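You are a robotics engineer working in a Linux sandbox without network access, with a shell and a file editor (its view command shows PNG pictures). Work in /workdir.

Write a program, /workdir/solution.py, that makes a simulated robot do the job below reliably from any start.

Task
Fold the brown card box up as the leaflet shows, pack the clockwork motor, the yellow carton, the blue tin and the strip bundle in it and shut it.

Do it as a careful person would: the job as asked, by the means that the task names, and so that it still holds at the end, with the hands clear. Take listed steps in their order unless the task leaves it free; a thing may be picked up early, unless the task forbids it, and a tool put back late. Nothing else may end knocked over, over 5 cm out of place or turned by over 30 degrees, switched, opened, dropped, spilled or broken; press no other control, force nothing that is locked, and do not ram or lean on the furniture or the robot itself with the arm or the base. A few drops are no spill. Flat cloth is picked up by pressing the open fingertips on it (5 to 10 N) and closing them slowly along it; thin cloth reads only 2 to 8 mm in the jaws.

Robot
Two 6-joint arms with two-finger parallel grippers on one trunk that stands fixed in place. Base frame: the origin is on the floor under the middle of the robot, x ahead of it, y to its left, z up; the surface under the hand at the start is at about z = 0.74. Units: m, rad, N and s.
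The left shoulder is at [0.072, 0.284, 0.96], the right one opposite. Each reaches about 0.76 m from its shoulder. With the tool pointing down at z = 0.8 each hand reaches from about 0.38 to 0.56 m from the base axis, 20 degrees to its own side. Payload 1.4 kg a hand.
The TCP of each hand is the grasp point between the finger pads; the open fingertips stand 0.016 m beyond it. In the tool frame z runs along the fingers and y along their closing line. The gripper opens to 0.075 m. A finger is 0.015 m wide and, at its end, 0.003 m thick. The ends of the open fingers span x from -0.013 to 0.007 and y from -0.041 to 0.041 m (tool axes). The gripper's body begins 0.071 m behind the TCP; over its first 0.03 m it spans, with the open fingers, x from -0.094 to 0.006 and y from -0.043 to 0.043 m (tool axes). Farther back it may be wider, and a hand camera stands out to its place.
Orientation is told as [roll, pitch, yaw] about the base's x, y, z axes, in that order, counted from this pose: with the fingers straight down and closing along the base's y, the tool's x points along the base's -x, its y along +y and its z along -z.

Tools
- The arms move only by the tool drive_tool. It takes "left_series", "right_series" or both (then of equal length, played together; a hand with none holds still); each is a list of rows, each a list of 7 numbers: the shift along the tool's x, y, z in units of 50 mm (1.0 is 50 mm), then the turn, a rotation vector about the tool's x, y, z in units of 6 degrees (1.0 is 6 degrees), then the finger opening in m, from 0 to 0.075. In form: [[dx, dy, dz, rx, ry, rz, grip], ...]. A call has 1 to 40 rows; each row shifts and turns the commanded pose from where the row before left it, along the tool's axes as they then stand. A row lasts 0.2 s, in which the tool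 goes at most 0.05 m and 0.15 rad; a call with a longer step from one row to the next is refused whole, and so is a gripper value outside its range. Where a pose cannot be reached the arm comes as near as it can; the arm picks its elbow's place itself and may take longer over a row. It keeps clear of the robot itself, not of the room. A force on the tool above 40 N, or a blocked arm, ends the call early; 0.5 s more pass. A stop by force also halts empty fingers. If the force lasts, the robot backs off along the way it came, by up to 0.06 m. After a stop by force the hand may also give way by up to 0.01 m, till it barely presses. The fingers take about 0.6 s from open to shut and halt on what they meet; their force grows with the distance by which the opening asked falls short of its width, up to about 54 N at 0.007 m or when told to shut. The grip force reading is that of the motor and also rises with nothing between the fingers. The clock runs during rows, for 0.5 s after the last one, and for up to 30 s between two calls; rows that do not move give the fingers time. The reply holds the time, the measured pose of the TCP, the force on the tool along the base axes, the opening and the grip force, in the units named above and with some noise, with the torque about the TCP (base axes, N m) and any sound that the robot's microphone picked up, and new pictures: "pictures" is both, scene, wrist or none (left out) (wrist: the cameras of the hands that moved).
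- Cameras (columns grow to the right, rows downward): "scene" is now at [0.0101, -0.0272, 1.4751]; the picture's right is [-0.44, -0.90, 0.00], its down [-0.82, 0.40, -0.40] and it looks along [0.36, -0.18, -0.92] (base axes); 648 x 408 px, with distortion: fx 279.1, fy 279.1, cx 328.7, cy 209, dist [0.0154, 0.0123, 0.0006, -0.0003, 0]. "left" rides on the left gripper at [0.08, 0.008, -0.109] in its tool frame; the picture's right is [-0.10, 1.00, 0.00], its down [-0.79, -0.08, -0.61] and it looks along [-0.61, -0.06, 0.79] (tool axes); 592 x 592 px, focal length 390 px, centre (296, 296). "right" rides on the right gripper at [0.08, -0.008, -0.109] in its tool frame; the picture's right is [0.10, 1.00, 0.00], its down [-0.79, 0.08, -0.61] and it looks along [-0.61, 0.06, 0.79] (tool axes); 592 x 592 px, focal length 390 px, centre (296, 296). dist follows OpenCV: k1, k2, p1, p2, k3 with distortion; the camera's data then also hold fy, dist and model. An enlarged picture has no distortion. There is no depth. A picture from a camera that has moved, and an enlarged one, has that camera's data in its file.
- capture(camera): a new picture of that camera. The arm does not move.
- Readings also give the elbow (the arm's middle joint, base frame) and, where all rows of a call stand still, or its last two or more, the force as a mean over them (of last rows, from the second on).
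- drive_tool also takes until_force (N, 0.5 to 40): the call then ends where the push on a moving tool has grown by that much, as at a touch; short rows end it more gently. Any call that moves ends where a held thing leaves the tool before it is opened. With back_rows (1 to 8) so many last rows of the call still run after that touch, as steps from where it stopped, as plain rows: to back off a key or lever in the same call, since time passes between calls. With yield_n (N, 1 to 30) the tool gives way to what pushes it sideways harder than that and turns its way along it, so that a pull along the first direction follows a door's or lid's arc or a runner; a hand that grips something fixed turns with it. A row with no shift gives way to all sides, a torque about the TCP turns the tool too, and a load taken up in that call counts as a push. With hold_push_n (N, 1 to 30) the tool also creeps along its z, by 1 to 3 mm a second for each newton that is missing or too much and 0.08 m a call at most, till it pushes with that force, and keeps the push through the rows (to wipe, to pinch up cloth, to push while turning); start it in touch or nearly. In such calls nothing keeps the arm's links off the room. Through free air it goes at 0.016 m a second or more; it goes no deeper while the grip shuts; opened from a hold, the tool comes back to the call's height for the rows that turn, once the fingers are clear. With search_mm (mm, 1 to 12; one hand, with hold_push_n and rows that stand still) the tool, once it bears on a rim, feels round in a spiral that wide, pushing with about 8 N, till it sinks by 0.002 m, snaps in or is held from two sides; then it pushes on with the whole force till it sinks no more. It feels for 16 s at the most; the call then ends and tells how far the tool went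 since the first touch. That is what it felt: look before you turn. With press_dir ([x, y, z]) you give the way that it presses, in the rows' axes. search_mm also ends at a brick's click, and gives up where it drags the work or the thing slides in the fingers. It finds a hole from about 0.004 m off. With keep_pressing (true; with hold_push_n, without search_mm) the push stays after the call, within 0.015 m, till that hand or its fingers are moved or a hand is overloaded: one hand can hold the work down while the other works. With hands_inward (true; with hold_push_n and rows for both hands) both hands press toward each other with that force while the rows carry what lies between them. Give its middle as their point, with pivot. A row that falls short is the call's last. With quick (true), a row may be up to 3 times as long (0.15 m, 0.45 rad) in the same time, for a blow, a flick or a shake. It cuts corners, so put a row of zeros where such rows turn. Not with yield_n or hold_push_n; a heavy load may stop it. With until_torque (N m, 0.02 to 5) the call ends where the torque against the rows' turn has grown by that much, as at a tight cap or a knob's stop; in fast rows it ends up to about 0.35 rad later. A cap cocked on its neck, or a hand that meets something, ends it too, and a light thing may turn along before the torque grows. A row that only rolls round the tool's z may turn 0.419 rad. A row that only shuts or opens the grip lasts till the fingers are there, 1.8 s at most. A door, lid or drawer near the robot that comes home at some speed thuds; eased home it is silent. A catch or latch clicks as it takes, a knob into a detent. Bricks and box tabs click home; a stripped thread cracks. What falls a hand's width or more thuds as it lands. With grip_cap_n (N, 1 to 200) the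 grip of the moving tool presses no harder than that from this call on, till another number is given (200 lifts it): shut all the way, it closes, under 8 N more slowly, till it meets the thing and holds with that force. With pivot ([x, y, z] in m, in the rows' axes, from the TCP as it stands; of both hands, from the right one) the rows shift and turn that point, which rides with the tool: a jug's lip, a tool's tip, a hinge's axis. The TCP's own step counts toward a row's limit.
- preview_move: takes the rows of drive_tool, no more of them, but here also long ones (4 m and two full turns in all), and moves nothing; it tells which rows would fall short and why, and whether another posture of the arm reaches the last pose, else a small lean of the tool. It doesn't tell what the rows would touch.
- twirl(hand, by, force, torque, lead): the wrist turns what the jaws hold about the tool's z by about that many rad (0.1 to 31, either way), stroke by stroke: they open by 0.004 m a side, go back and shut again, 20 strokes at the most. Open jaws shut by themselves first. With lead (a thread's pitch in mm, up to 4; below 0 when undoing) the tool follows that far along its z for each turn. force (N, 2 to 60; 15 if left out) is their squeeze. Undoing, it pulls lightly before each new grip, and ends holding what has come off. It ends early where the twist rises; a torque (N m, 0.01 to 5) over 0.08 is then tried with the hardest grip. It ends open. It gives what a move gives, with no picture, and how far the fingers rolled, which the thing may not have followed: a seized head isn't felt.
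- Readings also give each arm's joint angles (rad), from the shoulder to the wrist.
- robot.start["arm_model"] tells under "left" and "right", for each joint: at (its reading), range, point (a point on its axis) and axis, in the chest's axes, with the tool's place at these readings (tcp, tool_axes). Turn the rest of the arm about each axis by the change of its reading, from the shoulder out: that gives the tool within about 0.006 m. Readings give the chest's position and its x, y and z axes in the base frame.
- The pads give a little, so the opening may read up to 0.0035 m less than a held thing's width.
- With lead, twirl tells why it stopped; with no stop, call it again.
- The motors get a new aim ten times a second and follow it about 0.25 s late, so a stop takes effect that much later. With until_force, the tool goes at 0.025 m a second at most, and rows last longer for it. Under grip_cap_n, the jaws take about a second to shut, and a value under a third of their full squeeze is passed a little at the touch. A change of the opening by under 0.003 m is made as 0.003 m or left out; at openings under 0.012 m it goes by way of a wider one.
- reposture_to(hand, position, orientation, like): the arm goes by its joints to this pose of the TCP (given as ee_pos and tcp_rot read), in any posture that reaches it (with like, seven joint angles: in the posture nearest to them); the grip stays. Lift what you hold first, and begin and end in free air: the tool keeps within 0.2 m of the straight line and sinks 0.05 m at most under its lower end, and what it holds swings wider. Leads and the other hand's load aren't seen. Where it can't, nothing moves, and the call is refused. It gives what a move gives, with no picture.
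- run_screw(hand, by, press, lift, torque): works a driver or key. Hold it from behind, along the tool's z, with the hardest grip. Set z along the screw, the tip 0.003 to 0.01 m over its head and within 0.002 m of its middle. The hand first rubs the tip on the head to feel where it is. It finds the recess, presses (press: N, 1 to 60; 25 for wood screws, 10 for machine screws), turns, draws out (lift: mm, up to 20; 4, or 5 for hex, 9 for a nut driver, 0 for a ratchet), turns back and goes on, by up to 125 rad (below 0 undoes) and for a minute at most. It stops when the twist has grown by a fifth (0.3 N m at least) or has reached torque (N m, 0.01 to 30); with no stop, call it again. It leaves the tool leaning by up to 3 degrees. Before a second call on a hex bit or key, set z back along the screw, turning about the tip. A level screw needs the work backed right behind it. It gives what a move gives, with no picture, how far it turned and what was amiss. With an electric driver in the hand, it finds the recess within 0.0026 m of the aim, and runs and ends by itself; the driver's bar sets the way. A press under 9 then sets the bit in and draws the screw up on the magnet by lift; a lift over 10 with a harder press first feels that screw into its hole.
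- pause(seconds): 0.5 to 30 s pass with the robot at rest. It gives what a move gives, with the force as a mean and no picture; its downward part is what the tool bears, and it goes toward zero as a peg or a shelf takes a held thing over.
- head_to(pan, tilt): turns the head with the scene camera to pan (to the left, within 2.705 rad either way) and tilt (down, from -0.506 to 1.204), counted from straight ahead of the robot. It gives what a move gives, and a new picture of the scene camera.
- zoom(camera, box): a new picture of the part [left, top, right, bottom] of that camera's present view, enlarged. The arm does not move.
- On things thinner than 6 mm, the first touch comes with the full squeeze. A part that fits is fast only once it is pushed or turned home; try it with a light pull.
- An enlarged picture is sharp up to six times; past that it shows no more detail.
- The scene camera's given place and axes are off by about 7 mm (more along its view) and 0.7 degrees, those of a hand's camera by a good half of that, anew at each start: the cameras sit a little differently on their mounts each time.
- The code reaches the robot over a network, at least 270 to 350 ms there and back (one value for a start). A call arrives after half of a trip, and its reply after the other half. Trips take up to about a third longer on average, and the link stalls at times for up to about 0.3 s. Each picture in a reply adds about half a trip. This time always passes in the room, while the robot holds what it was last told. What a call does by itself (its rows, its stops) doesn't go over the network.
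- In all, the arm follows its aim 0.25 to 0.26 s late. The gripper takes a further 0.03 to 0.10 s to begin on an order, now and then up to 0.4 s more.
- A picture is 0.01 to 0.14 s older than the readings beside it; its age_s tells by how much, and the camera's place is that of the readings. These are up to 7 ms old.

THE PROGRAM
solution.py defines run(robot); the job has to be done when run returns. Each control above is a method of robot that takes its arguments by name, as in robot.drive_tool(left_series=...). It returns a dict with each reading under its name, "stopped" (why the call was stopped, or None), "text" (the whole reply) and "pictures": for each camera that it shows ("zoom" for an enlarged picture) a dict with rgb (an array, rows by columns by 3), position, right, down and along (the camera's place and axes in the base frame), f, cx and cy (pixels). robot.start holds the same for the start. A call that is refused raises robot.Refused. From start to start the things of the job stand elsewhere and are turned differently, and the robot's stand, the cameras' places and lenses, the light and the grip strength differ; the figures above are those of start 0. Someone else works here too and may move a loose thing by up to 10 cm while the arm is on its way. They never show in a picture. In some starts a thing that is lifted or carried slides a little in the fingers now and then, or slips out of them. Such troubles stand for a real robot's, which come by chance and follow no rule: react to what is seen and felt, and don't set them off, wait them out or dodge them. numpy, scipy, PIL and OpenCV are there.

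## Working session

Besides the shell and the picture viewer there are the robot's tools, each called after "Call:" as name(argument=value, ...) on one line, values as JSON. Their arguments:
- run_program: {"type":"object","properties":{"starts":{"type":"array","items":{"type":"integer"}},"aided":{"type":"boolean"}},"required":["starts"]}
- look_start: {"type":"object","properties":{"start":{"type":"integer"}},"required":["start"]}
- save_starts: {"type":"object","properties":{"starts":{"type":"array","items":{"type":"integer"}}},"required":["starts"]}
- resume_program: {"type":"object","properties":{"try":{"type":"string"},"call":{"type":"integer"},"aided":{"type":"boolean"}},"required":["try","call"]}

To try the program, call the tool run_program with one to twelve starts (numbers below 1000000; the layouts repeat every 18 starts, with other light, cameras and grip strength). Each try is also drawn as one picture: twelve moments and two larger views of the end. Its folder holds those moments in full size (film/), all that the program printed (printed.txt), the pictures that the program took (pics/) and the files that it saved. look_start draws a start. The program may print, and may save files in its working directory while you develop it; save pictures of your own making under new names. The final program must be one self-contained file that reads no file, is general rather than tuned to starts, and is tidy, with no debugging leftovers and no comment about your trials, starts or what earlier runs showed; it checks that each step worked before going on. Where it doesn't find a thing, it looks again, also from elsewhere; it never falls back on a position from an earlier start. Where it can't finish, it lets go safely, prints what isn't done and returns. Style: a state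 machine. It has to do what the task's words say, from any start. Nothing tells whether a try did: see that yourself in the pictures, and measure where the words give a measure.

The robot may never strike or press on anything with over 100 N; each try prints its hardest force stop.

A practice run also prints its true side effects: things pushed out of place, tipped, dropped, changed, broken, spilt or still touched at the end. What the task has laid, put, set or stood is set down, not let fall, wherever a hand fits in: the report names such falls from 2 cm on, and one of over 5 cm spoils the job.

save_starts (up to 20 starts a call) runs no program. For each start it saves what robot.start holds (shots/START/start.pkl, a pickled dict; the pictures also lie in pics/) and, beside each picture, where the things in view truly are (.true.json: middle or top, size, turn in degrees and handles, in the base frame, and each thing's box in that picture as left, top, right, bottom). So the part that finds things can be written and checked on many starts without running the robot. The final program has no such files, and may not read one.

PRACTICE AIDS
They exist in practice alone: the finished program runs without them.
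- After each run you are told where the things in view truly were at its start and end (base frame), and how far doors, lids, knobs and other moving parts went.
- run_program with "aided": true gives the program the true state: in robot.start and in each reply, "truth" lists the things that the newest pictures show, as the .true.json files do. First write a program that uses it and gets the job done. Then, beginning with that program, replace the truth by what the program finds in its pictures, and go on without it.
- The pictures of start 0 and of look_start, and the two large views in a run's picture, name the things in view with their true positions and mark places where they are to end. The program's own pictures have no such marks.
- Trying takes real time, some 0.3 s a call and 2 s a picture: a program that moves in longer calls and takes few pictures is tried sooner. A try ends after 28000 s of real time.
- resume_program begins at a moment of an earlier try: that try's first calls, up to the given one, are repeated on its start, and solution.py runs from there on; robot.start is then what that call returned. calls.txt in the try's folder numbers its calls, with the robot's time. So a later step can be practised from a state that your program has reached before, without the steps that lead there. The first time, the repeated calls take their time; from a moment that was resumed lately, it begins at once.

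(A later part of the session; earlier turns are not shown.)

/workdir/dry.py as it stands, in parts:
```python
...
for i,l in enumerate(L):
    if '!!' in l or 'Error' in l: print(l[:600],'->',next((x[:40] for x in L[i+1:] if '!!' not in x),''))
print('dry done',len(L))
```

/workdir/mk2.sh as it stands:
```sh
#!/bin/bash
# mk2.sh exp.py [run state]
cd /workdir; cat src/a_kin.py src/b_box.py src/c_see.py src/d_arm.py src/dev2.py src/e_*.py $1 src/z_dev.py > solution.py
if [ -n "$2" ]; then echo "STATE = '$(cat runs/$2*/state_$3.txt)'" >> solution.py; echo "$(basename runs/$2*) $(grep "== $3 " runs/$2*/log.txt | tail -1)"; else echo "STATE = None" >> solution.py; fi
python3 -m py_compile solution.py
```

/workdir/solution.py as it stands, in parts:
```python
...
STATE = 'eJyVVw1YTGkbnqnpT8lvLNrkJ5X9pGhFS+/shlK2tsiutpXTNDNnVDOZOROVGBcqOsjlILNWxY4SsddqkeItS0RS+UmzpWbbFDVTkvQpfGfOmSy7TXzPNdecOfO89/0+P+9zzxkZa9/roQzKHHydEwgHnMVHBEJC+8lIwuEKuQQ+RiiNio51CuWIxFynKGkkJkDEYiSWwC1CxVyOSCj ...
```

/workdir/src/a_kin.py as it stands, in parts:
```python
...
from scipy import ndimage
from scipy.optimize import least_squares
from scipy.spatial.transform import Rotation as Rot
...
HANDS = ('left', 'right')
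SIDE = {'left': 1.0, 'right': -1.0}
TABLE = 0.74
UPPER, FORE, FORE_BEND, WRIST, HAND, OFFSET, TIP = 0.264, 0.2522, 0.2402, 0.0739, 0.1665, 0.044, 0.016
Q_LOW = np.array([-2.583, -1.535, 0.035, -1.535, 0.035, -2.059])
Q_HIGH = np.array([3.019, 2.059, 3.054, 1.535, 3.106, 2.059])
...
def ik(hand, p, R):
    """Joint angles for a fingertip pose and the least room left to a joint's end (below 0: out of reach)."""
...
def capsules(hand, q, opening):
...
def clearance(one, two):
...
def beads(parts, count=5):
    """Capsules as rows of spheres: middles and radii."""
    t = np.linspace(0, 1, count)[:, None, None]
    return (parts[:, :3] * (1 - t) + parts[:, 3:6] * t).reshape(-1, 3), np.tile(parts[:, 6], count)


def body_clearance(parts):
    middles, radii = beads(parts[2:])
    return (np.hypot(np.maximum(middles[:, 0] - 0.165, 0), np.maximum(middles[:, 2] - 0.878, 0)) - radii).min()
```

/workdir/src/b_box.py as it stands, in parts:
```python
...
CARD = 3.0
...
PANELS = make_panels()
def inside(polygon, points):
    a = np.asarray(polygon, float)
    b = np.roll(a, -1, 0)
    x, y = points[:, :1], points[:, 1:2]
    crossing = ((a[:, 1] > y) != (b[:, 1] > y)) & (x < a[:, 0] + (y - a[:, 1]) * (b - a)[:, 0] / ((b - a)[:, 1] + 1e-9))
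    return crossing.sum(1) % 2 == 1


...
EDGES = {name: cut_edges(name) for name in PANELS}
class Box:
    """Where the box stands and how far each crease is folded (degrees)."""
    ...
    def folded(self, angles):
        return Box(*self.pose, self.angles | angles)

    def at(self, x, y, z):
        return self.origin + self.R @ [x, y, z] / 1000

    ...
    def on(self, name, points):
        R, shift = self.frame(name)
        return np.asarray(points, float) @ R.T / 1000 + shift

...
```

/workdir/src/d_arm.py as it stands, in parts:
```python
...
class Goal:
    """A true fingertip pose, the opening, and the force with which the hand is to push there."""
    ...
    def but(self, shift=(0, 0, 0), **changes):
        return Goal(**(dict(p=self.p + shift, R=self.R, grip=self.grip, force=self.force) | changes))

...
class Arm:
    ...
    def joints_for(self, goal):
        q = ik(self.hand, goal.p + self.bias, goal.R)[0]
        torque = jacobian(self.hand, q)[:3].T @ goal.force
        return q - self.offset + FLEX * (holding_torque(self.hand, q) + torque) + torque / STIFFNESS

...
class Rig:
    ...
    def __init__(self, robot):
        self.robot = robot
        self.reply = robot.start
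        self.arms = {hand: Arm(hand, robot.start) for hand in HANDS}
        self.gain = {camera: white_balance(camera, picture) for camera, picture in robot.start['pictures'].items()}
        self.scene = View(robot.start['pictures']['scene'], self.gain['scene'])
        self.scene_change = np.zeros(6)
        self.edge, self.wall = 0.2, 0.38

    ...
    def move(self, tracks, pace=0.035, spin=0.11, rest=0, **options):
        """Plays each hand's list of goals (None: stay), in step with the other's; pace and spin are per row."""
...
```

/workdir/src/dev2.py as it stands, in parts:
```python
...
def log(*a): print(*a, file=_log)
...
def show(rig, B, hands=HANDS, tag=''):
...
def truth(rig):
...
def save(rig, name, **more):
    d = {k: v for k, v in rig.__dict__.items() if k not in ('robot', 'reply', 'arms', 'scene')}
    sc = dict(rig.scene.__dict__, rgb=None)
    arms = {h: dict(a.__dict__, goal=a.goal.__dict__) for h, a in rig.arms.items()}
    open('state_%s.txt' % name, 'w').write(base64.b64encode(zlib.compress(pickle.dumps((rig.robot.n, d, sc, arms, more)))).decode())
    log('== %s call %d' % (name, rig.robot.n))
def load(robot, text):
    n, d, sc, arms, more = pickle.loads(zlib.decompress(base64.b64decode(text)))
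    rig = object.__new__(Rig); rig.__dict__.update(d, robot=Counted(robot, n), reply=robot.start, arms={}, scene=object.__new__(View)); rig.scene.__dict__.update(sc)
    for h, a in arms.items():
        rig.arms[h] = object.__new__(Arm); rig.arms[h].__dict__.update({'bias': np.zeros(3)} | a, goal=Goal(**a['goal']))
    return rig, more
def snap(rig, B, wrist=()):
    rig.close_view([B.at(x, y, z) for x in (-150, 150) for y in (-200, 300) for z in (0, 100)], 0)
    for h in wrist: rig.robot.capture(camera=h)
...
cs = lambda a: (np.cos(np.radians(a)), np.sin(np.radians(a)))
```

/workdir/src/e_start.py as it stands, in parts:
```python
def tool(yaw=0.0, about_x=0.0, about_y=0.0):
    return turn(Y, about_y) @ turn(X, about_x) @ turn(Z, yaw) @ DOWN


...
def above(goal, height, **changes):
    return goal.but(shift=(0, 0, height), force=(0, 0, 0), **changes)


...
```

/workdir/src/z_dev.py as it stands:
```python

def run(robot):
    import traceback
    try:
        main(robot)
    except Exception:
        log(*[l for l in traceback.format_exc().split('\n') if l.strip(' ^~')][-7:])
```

```bash
cd /workdir
cat > src/d2_plan.py <<'EOF'
# ---------------------------------------------------------------- choosing poses


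def panel_points(name, step=14.0):
    corners = np.array(PANELS[name][3], float)
    grid = np.stack(np.meshgrid(*[np.arange(a + 3, b, step) for a, b in zip(corners.min(0), corners.max(0))]), -1).reshape(-1, 2)
    points = np.vstack([grid[inside(corners, grid)], EDGES[name][0][::2]])
    return np.c_[points, np.full(len(points), CARD / 2)]


POINTS = {name: panel_points(name) for name in PANELS}


def raised_card(*boxes):
    points = np.vstack([box.on(name, POINTS[name]) for box in boxes for name in PANELS])
    return points[points[:, 2] > TABLE + 0.015]


def links(rig, hand, goals):
    """Capsules of an arm at its goals, both where it is told to go and where it comes to lie."""
    arm = rig.arms[hand]
    postures = [(arm.joints_for(goal), goal.grip) for goal in goals]
    postures += [(ik(hand, goal.p, goal.R)[0], goal.grip) for goal in goals if goal.force.any()]
    return np.vstack([capsules(hand, *posture) for posture in postures])


def room(rig, hand, goals, other=None, card=None, fingers=False):
    """The least room (m) that an arm has at these goals: to its joints' ends, the robot, the room, the other arm and the card."""
    arm = rig.arms[hand]
    least = np.inf
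    for goal in goals:
        told, (lies, play) = arm.joints_for(goal), ik(hand, goal.p, goal.R)
        least = min(least, 0.15 * min(play, (told - Q_LOW).min(), (Q_HIGH - told).min(), told[2] - FORE_BEND - 0.15))
        if least < -0.02:
            return least
        told, lies = capsules(hand, told, goal.grip), capsules(hand, lies, goal.grip)
        middles, radii = beads(lies[2:-4])
        least = min(least, body_clearance(told), body_clearance(lies), (middles[:, 2] - radii).min() - TABLE - 0.01,
                    rig.wall - (middles[:, 1] + radii).max(), leaflet_clearance(rig, *beads(lies[2:])))
        if other is not None:
            least = min(least, clearance(np.vstack([told, lies]), other) - 0.015)
        if card is not None and len(card):
            middles, radii = beads(lies[2:] if fingers else lies[2:-4])
            least = min(least, (cdist(middles, card).min(1) - radii).min())
    return least


def leaflet_clearance(rig, middles, radii):
    return (rig.leaflet + 0.25 * (middles[:, 2] - TABLE) - middles[:, 0] - radii).min()


def choose(room_of, *ranges, enough=0.02):
    """Settings, one from each range, that leave enough room or else the most; a range lists its values by preference."""
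    picks = [0] * len(ranges)
    known = {}

    def merit(picks):
        key = tuple(picks)
        if key not in known:
            known[key] = min(room_of(*[values[k] for values, k in zip(ranges, picks)]), enough) - 0.0004 * sum(picks)
        return known[key]

    while True:
        near = [picks[:i] + [k] + picks[i + 1:] for i, values in enumerate(ranges) for k in range(len(values))]
        best = max(near, key=merit)
        if merit(best) <= merit(picks) and merit(picks) < enough / 2:
            best = max([list(map(int, row)) for row in np.random.default_rng(len(known)).integers(list(map(len, ranges)), size=(60, len(ranges)))], key=merit)
        if merit(best) <= merit(picks):
            log('   choose', [values[k] for values, k in zip(ranges, picks)], round(merit(picks) * 1000), len(known))
            return [values[k] for values, k in zip(ranges, picks)]
        picks = best


def other_hand(hand):
    return HANDS[1 - HANDS.index(hand)]


def finger(box, hand, point, lean=25, pitch=0, yaw=90, grip=0.0, force=(0, 0, 0), pad=None):
    """A goal in the box's axes for the shut fingertips, or for the tip of the finger on the side that pad points to.

    The hand leans to its own side, pitches away from the robot, and has its camera toward the robot at yaw 0."""
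    s = SIDE[hand]
    R = box.tool(-s * yaw, s * lean, pitch)
    p = box.at(*point) - 0.005 * np.clip(-5 * R[2, 0], -1, 1) * R[:, 0]
    if pad is not None:
        p -= np.sign(R[:, 1] @ box.R @ pad) * grip / 2 * R[:, 1]
    return Goal(p, R, grip, box.R @ np.array(force, float))


def holder(rig, hand, box, xs, ys, force, work, boxes):
    """A pose in which a hand presses the card down, clear of the other hand's work and of the raised card."""
    other, card = links(rig, other_hand(hand), work), raised_card(*boxes)

    def goal(x, y, *turns):
        return finger(box, hand, (x, y, CARD), *turns, force=force)

    return goal(*choose(lambda *settings: room(rig, hand, [goal(*settings)], other, card, True),
                        xs, ys, (25, 15, 35, 5, 45), (0, 10, -10, 20, -20, 30), (90, 70, 110, 50, 130)))


EOF
sed -i 's/from scipy.optimize import least_squares/from scipy.optimize import least_squares\nfrom scipy.spatial.distance import cdist/' src/a_kin.py
sed -i 's#src/d_arm.py src/dev2.py#src/d_arm.py src/d2_plan.py src/dev2.py#' mk2.sh
sed -i 's/self.edge, self.wall = 0.2, 0.38/self.edge, self.wall, self.leaflet = 0.2, 0.38, 0.52/' src/d_arm.py
sed -i "s/rig = object.__new__(Rig); rig.__dict__.update(d,/rig = object.__new__(Rig); rig.leaflet = 0.63; rig.__dict__.update(d,/" src/dev2.py
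cat > e2.py <<'EOF'
def main(robot):
    rig, more = load(robot, STATE)
    B = Box(*rig.pose); snap(rig, B)
    B = truth(rig).folded({}); th0 = B.angles['far']
    def push(a, y, lean, t, yaw, f=None, gap=0):
        c, s = cs(a); w = cs(t + 7); f = min(5.5, (a - th0) * 0.2) if f is None else f
        if a < 95 + t: x, z = -91.5 - 55.3 * c - 1.5 * s - 14 * w[1] - 3, 1.5 + 55.3 * s - 1.5 * c - 14 * w[0]
        else: x, z = -91.5 - 42 * c - 4.5 * s, 1.5 + 42 * s - 1.5 * c
        d = np.array([cs(min(90 - a, 20))[0], 0, cs(min(90 - a, 20))[1]])
        return finger(B, 'left', (x - gap, y, max(z, 3)), lean, t, yaw, force=f * d / (d @ [s, 0, c]))
    k = choose(lambda *k: room(rig, 'left', [push(th0, *k, gap=12), push(138, *k)]), (-25, -40), (30, 20, 40), (5, 10, 15, 20, 25), (90, 105))
    hold = holder(rig, 'right', B, (-15, 0, 15), (30, 45, 60), (-3, 0, -18), [push(a, *k) for a in (50, 90, 138)], [B, B.folded({'far': 135})])
    rig.move({'right': [above(hold, 0.08), above(hold, 0.01), hold.but(force=(0, 0, -18))], 'left': [above(push(th0, *k, gap=12), 0.08), push(th0, *k, gap=12), None]}); show(rig, B)
    for aa in ((th0, 30, 40, 50, 60), (75, 90), (105, 120), (138,)):
        rig.move({'left': [push(a, *k) for a in aa], 'right': [hold]}, pace=0.015); show(rig, B)
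    rig.move({'left': [push(110, *k, 2), push(80, *k, 0), push(70, *k, 0, 10), above(push(70, *k, 0, 10), 0.05)], 'right': [hold.but(force=(0, 0, -18))]}, pace=0.025); show(rig, B)
    snap(rig, B); rig.pose = truth(rig).pose; save(rig, 'sides')
EOF
./mk2.sh e2.py 035 near; sed -i "s/if '!!' in l or 'Error' in l/if '!!' in l or 'Error' in l or 'choose' in l/" dry.py; time python3 dry.py
```

```text
035_start5 == near call 57
   choose [-25, 30, 5, 90] 20 9 ->    choose [-15, 45, 45, 0, 130] 16 57
   choose [-15, 45, 45, 0, 130] 16 57 -> 0 l[-156 -23 8]e[3 -2 -6]F[-0 -0 1] r[-1
   !! ik left 14 22 [ 0.43  1.33  0.24  1.26  1.15 -1.  ] -0.17 -> 0 l[-156 -23 8]e[3 -2 -6]F[-0 -0 1] r[-1
dry done 11
real	0m1.494s
user	0m1.349s
sys	0m0.126s
```

```bash
cd /workdir && ls && wc -l src/*.py && cat mk2.sh && cat e2.py
```

```text
__pycache__
cal.py
dry.py
e1.py
e2.py
e3.py
fitcol.py
geo.py
last.sh
mk.sh
mk2.sh
mont.py
pics
runs
s1.py
shots
solution.py
src
start0
t.py
top.py
  148 src/a_kin.py
   97 src/b_box.py
  165 src/c_see.py
  100 src/d2_plan.py
  209 src/d_arm.py
  170 src/dev.py
   96 src/dev2.py
   84 src/e_start.py
   95 src/kin.py
   26 src/model.py
    7 src/z_dev.py
 1197 total
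#!/bin/bash
# mk2.sh exp.py [run state]
cd /workdir; cat src/a_kin.py src/b_box.py src/c_see.py src/d_arm.py src/d2_plan.py src/dev2.py src/e_*.py $1 src/z_dev.py > solution.py
if [ -n "$2" ]; then echo "STATE = '$(cat runs/$2*/state_$3.txt)'" >> solution.py; echo "$(basename runs/$2*) $(grep "== $3 " runs/$2*/log.txt | tail -1)"; else echo "STATE = None" >> solution.py; fi
python3 -m py_compile solution.py
def main(robot):
    rig, more = load(robot, STATE)
    B = Box(*rig.pose); snap(rig, B)
    B = truth(rig).folded({}); th0 = B.angles['far']
    def push(a, y, lean, t, yaw, f=None, gap=0):
        c, s = cs(a); w = cs(t + 7); f = min(5.5, (a - th0) * 0.2) if f is None else f
        if a < 95 + t: x, z = -91.5 - 55.3 * c - 1.5 * s - 14 * w[1] - 3, 1.5 + 55.3 * s - 1.5 * c - 14 * w[0]
        else: x, z = -91.5 - 42 * c - 4.5 * s, 1.5 + 42 * s - 1.5 * c
        d = np.array([cs(min(90 - a, 20))[0], 0, cs(min(90 - a, 20))[1]])
        return finger(B, 'left', (x - gap, y, max(z, 3)), lean, t, yaw, force=f * d / (d @ [s, 0, c]))
    k = choose(lambda *k: room(rig, 'left', [push(th0, *k, gap=12), push(138, *k)]), (-25, -40), (30, 20, 40), (5, 10, 15, 20, 25), (90, 105))
    hold = holder(rig, 'right', B, (-15, 0, 15), (30, 45, 60), (-3, 0, -18), [push(a, *k) for a in (50, 90, 138)], [B, B.folded({'far': 135})])
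    rig.move({'right': [above(hold, 0.08), above(hold, 0.01), hold.but(force=(0, 0, -18))], 'left': [above(push(th0, *k, gap=12), 0.08), push(th0, *k, gap=12), None]}); show(rig, B)
    for aa in ((th0, 30, 40, 50, 60), (75, 90), (105, 120), (138,)):
        rig.move({'left': [push(a, *k) for a in aa], 'right': [hold]}, pace=0.015); show(rig, B)
    rig.move({'left': [push(110, *k, 2), push(80, *k, 0), push(70, *k, 0, 10), above(push(70, *k, 0, 10), 0.05)], 'right': [hold.but(force=(0, 0, -18))]}, pace=0.025); show(rig, B)
    snap(rig, B); rig.pose = truth(rig).pose; save(rig, 'sides')
```

```bash
cd /workdir && cat src/a_kin.py src/b_box.py
```

```text
import cv2
import numpy as np
from scipy import ndimage
from scipy.optimize import least_squares
from scipy.spatial.distance import cdist
from scipy.spatial.transform import Rotation as Rot

# ---------------------------------------------------------------- arm model

HANDS = ('left', 'right')
SIDE = {'left': 1.0, 'right': -1.0}
TABLE = 0.74
UPPER, FORE, FORE_BEND, WRIST, HAND, OFFSET, TIP = 0.264, 0.2522, 0.2402, 0.0739, 0.1665, 0.044, 0.016
Q_LOW = np.array([-2.583, -1.535, 0.035, -1.535, 0.035, -2.059])
Q_HIGH = np.array([3.019, 2.059, 3.054, 1.535, 3.106, 2.059])
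STIFFNESS = np.array([75.0, 75.0, 75.0, 10.5, 10.5, 10.5])
FLEX = np.array([1.0, 1.0, 1.5, 10.0, 10.0, 10.0]) / 1000
DOWN = np.diag([-1.0, 1.0, -1.0])
X, Y, Z = np.eye(3)


def unit(v):
    v = np.asarray(v, float)
    return v / np.linalg.norm(v)


def rot(axis, angle):
    x, y, z = unit(axis)
    K = np.array([[0, -z, y], [z, 0, -x], [-y, x, 0]])
    return np.eye(3) + np.sin(angle) * K + (1 - np.cos(angle)) * K @ K


def turn(axis, degrees):
    return rot(axis, np.radians(degrees))


def rotvec(R):
    return Rot.from_matrix(R).as_rotvec()


def matrix(v):
    return Rot.from_rotvec(v).as_matrix()


def fk(hand, q):
    """Fingertip position, tool axes, and the joints' places and axes."""
    s = SIDE[hand]
    out = np.array([np.cos(q[0]), -s * np.sin(q[0]), 0.0])
    across = np.array([-out[1], out[0], 0.0])

    def link(angle):
        return out * np.sin(angle) + Z * np.cos(angle)

    shoulder = np.array([0.06, 0.3 * s, 0.96]) + 0.02 * out
    elbow = shoulder + UPPER * link(q[1])
    wrist = elbow + FORE * link(q[1] + q[2] - FORE_BEND)
    pitch = q[1] + q[2] + q[3]
    knuckle = wrist + WRIST * link(pitch)
    R = np.column_stack([link(pitch + np.pi / 2), across, link(pitch)])
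    axes = [-s * Z, across, across, across, -s * R[:, 0]]
    R = R @ rot(X, -s * (q[4] - np.pi / 2)) @ rot(Z, -s * q[5])
    places = np.array([shoulder - 0.02 * out, shoulder, elbow, wrist, knuckle, knuckle])
    return knuckle + (HAND + TIP) * R[:, 2] + OFFSET * R[:, 0], R, places, np.array(axes + [-s * R[:, 2]])


def ik(hand, p, R):
    """Joint angles for a fingertip pose and the least room left to a joint's end (below 0: out of reach)."""
    s = SIDE[hand]
    z = R[:, 2]
    knuckle = p - (HAND + TIP) * z - OFFSET * R[:, 0] - np.array([0.06, 0.3 * s, 0.96])
    azimuth = np.arctan2(knuckle[1], knuckle[0])
    out = np.array([np.cos(azimuth), np.sin(azimuth), 0.0])
    across = np.array([-out[1], out[0], 0.0])
    pitch = np.arctan2(z @ out, z[2]) % (2 * np.pi)
    lean = np.arcsin(np.clip(-z @ across, -1, 1))
    frame = np.column_stack([out * np.cos(pitch) - Z * np.sin(pitch), across, out * np.sin(pitch) + Z * np.cos(pitch)])
    rest = (frame @ rot(X, lean)).T @ R
    a = knuckle @ out - 0.02 - WRIST * np.sin(pitch)
    b = knuckle[2] - WRIST * np.cos(pitch)
    c = (a * a + b * b - UPPER ** 2 - FORE ** 2) / (2 * UPPER * FORE)
    bend = np.arccos(np.clip(c, -1, 1))
    lift = np.arctan2(a, b) - np.arctan2(FORE * np.sin(bend), UPPER + FORE * np.cos(bend))
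    q = np.array([-s * azimuth, lift, bend + FORE_BEND, pitch - lift - bend - FORE_BEND, np.pi / 2 - s * lean,
                  -s * np.arctan2(rest[1, 0], rest[0, 0])])
    return q, min((q - Q_LOW).min(), (Q_HIGH - q).min(), bend - 0.15 if c < 1 else 0.85 - c)


def jacobian(hand, q):
    p, _, places, axes = fk(hand, q)
    return np.vstack([np.cross(axes, p - places).T, axes.T])


def holding_torque(hand, q):
    """Joint torques that bear the arm's own weight."""
    p, R, places, axes = fk(hand, q)
    masses = [(1, 1.5, (places[1] + places[2]) / 2), (2, 1.0, (places[2] + places[3]) / 2),
              (3, 0.85, places[4]), (5, 0.8, p + R @ [-0.03, 0, -0.126])]
    torque = np.zeros(6)
    for last, mass, middle in masses:
        torque[:last + 1] += 9.81 * mass * np.cross(axes, middle - places)[:last + 1, 2]
    return torque


# Capsules round the links: link, two ends and radius (mm). Link 3 is the hand, link 4 a finger.
LINKS = [(0, (0, 0, 0), (0, 0, 264), 45), (0, (0, 0, 250), (0, 0, 264), 90), (1, (-61, -8, 36), (6, 5, 242), 37), (2, (0, -9, -17), (-9, 0, 8), 49),
         (2, (-69, 0, 73), (5, 0, 62), 35), (3, (-44, 0, -166), (-44, 0, -126), 28), (3, (-84, -42, -102), (-84, 42, -116), 10),
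         (3, (-5, -38, -106), (-5, 38, -106), 10), (3, (83, 0, -143), (-20, 0, -144), 6), (3, (84, 0, -126), (95, 0, -140), 14),
         (4, (0, 0, -2), (0, 14, -78), 6), (4, (-6, 0, -6), (-66, 10, -84), 6)]


def capsules(hand, q, opening):
    p, R, places, axes = fk(hand, q)
    frames = []
    for a, b in zip(places[1:4], places[2:5]):
        z = unit(b - a)
        frames.append((a, np.column_stack([np.cross(axes[1], z), axes[1], z])))
    frames.append((p, R))
    out = []
    for link, a, b, radius in LINKS:
        for m in (1, -1) if link == 4 else (1,):
            origin, M = frames[min(link, 3)]
            origin = origin + (link == 4) * m * opening / 2 * M[:, 1]
            out.append(np.r_[origin + M @ np.multiply(a, (1, m, 1)) / 1000, origin + M @ np.multiply(b, (1, m, 1)) / 1000, radius / 1000])
    return np.array(out)


def clearance(one, two):
    d1, d2 = (one[:, 3:6] - one[:, :3])[:, None], (two[:, 3:6] - two[:, :3])[None]
    r = one[:, None, :3] - two[None, :, :3]
    a, e = (d1 * d1).sum(-1), (d2 * d2).sum(-1)
    f, c, b = (d2 * r).sum(-1), (d1 * r).sum(-1), (d1 * d2).sum(-1)
    s = np.clip((b * f - c * e) / (a * e - b * b + 1e-14), 0, 1)
    t = np.clip((b * s + f) / e, 0, 1)
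    s = np.clip((b * t - c) / a, 0, 1)
    return (np.linalg.norm(r + d1 * s[..., None] - d2 * t[..., None], axis=-1) - one[:, None, 6] - two[None, :, 6]).min()


def beads(parts, count=5):
    """Capsules as rows of spheres: middles and radii."""
    t = np.linspace(0, 1, count)[:, None, None]
    return (parts[:, :3] * (1 - t) + parts[:, 3:6] * t).reshape(-1, 3), np.tile(parts[:, 6], count)


def body_clearance(parts):
    middles, radii = beads(parts[2:])
    return (np.hypot(np.maximum(middles[:, 0] - 0.165, 0), np.maximum(middles[:, 2] - 0.878, 0)) - radii).min()


# ---------------------------------------------------------------- box model
# Box axes (mm): origin on the table under the middle of the base, y toward the lid, z up.

CARD = 3.0


def mirrored(points):
    return points + [(-x, y) for x, y in points[::-1]]


def make_panels():
    """Each panel's parent, a point on its crease, the crease's axis and its outline on the flat blank."""
    panels = {
        'base': (None, (0, 0), (1, 0), mirrored([(91.5, -81.5), (91.5, 81.5)])),
        'front': ('base', (0, -81.5), (-1, 0), mirrored([(93, -136.7), (93, -81.5)])),
        'top': ('front', (0, -136.7), (-1, 0), mirrored([(89.4, -143.3), (89.4, -136.7)])),
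        'inner': ('top', (0, -143.3), (-1, 0), mirrored([(33, -197), (35, -200), (66, -200), (68, -197), (87.2, -197), (89.3, -143.3)])),
        'back': ('base', (0, 81.5), (1, 0), mirrored([(92.8, 81.5), (92.8, 136.7)])),
        'lid': ('back', (0, 136.7), (1, 0), mirrored([(88, 136.7), (88, 289.7)])),
        'flap': ('lid', (0, 289.7), (1, 0), mirrored([(83, 289.7), (70.4, 335.8)])),
    }
    side = [(91.5, -78.3), (146.8, -78.3), (146.8, 78.3), (91.5, 78.3)]
    ear = [(94.8, 78.3), (145, 78.3), (145, 118.5), (135.4, 138), (94.8, 138)]
    wing = [(87, 143.3), (97, 145.8), (106, 151.5), (113.7, 160.4), (123, 173.8), (134, 194.2), (134, 263.8), (87, 283.3)]
    for s, name in ((1, 'near'), (-1, 'far')):
        panels[name] = ('base', (s * 91.5, 0), (0, -s), [(s * x, y) for x, y in side[::s]])
        panels[name + ' back ear'] = (name, (0, 78.3), (1, 0), [(s * x, y) for x, y in ear[::s]])
        panels[name + ' front ear'] = (name, (0, -78.3), (-1, 0), [(s * x, -y) for x, y in ear[::-s]])
        panels[name + ' wing'] = ('lid', (s * 87, 0), (0, -s), [(s * x, y) for x, y in wing[::s]])
    return panels


PANELS = make_panels()


def inside(polygon, points):
    a = np.asarray(polygon, float)
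    b = np.roll(a, -1, 0)
    x, y = points[:, :1], points[:, 1:2]
    crossing = ((a[:, 1] > y) != (b[:, 1] > y)) & (x < a[:, 0] + (y - a[:, 1]) * (b - a)[:, 0] / ((b - a)[:, 1] + 1e-9))
    return crossing.sum(1) % 2 == 1


def cut_edges(name, step=5.0):
    """Points along a panel's cut edges on the flat blank, with their outward normals."""
    corners = np.array(PANELS[name][3], float)
    points, normals = [], []
    for a, b in zip(corners, np.roll(corners, -1, 0)):
        length = np.linalg.norm(b - a)
        along = (b - a) / length
        for s in np.arange(2.5, length - 2, step):
            points.append(a + s * along)
            normals.append((along[1], -along[0]))
    points, normals = np.reshape(points, (-1, 2)), np.reshape(normals, (-1, 2))
    joined = np.any([inside(panel[3], points + 0.8 * normals) for panel in PANELS.values()], 0)
    return points[~joined], normals[~joined]


EDGES = {name: cut_edges(name) for name in PANELS}


class Box:
    """Where the box stands and how far each crease is folded (degrees)."""

    def __init__(self, x, y, yaw, angles=None):
        self.pose = np.array([x, y, yaw], float)
        self.origin = np.array([x, y, TABLE])
        self.R = turn(Z, yaw)
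        self.angles = dict.fromkeys(PANELS, 0.0) | (angles or {})

    def folded(self, angles):
        return Box(*self.pose, self.angles | angles)

    def at(self, x, y, z):
        return self.origin + self.R @ [x, y, z] / 1000

    def local(self, p):
        return (p - self.origin) @ self.R * 1000

    def frame(self, name):
        """Rotation and shift that take a panel's points from the flat blank (m) to the room."""
        parent, pivot, axis, _ = PANELS[name]
        if parent is None:
            return self.R, self.origin
        R, shift = self.frame(parent)
        fold, pivot = turn([*axis, 0], self.angles[name]), np.array([*pivot, CARD / 2]) / 1000
        return R @ fold, shift + R @ (pivot - fold @ pivot)

    def on(self, name, points):
        R, shift = self.frame(name)
        return np.asarray(points, float) @ R.T / 1000 + shift

    def tool(self, yaw, about_x=0.0, about_y=0.0):
        """Tool axes: fingers down, camera on the box's +x, turned by yaw, then tilted about the box's axes."""
        return self.R @ turn(Y, about_y) @ turn(X, about_x) @ turn(Z, yaw + 180) @ DOWN
```

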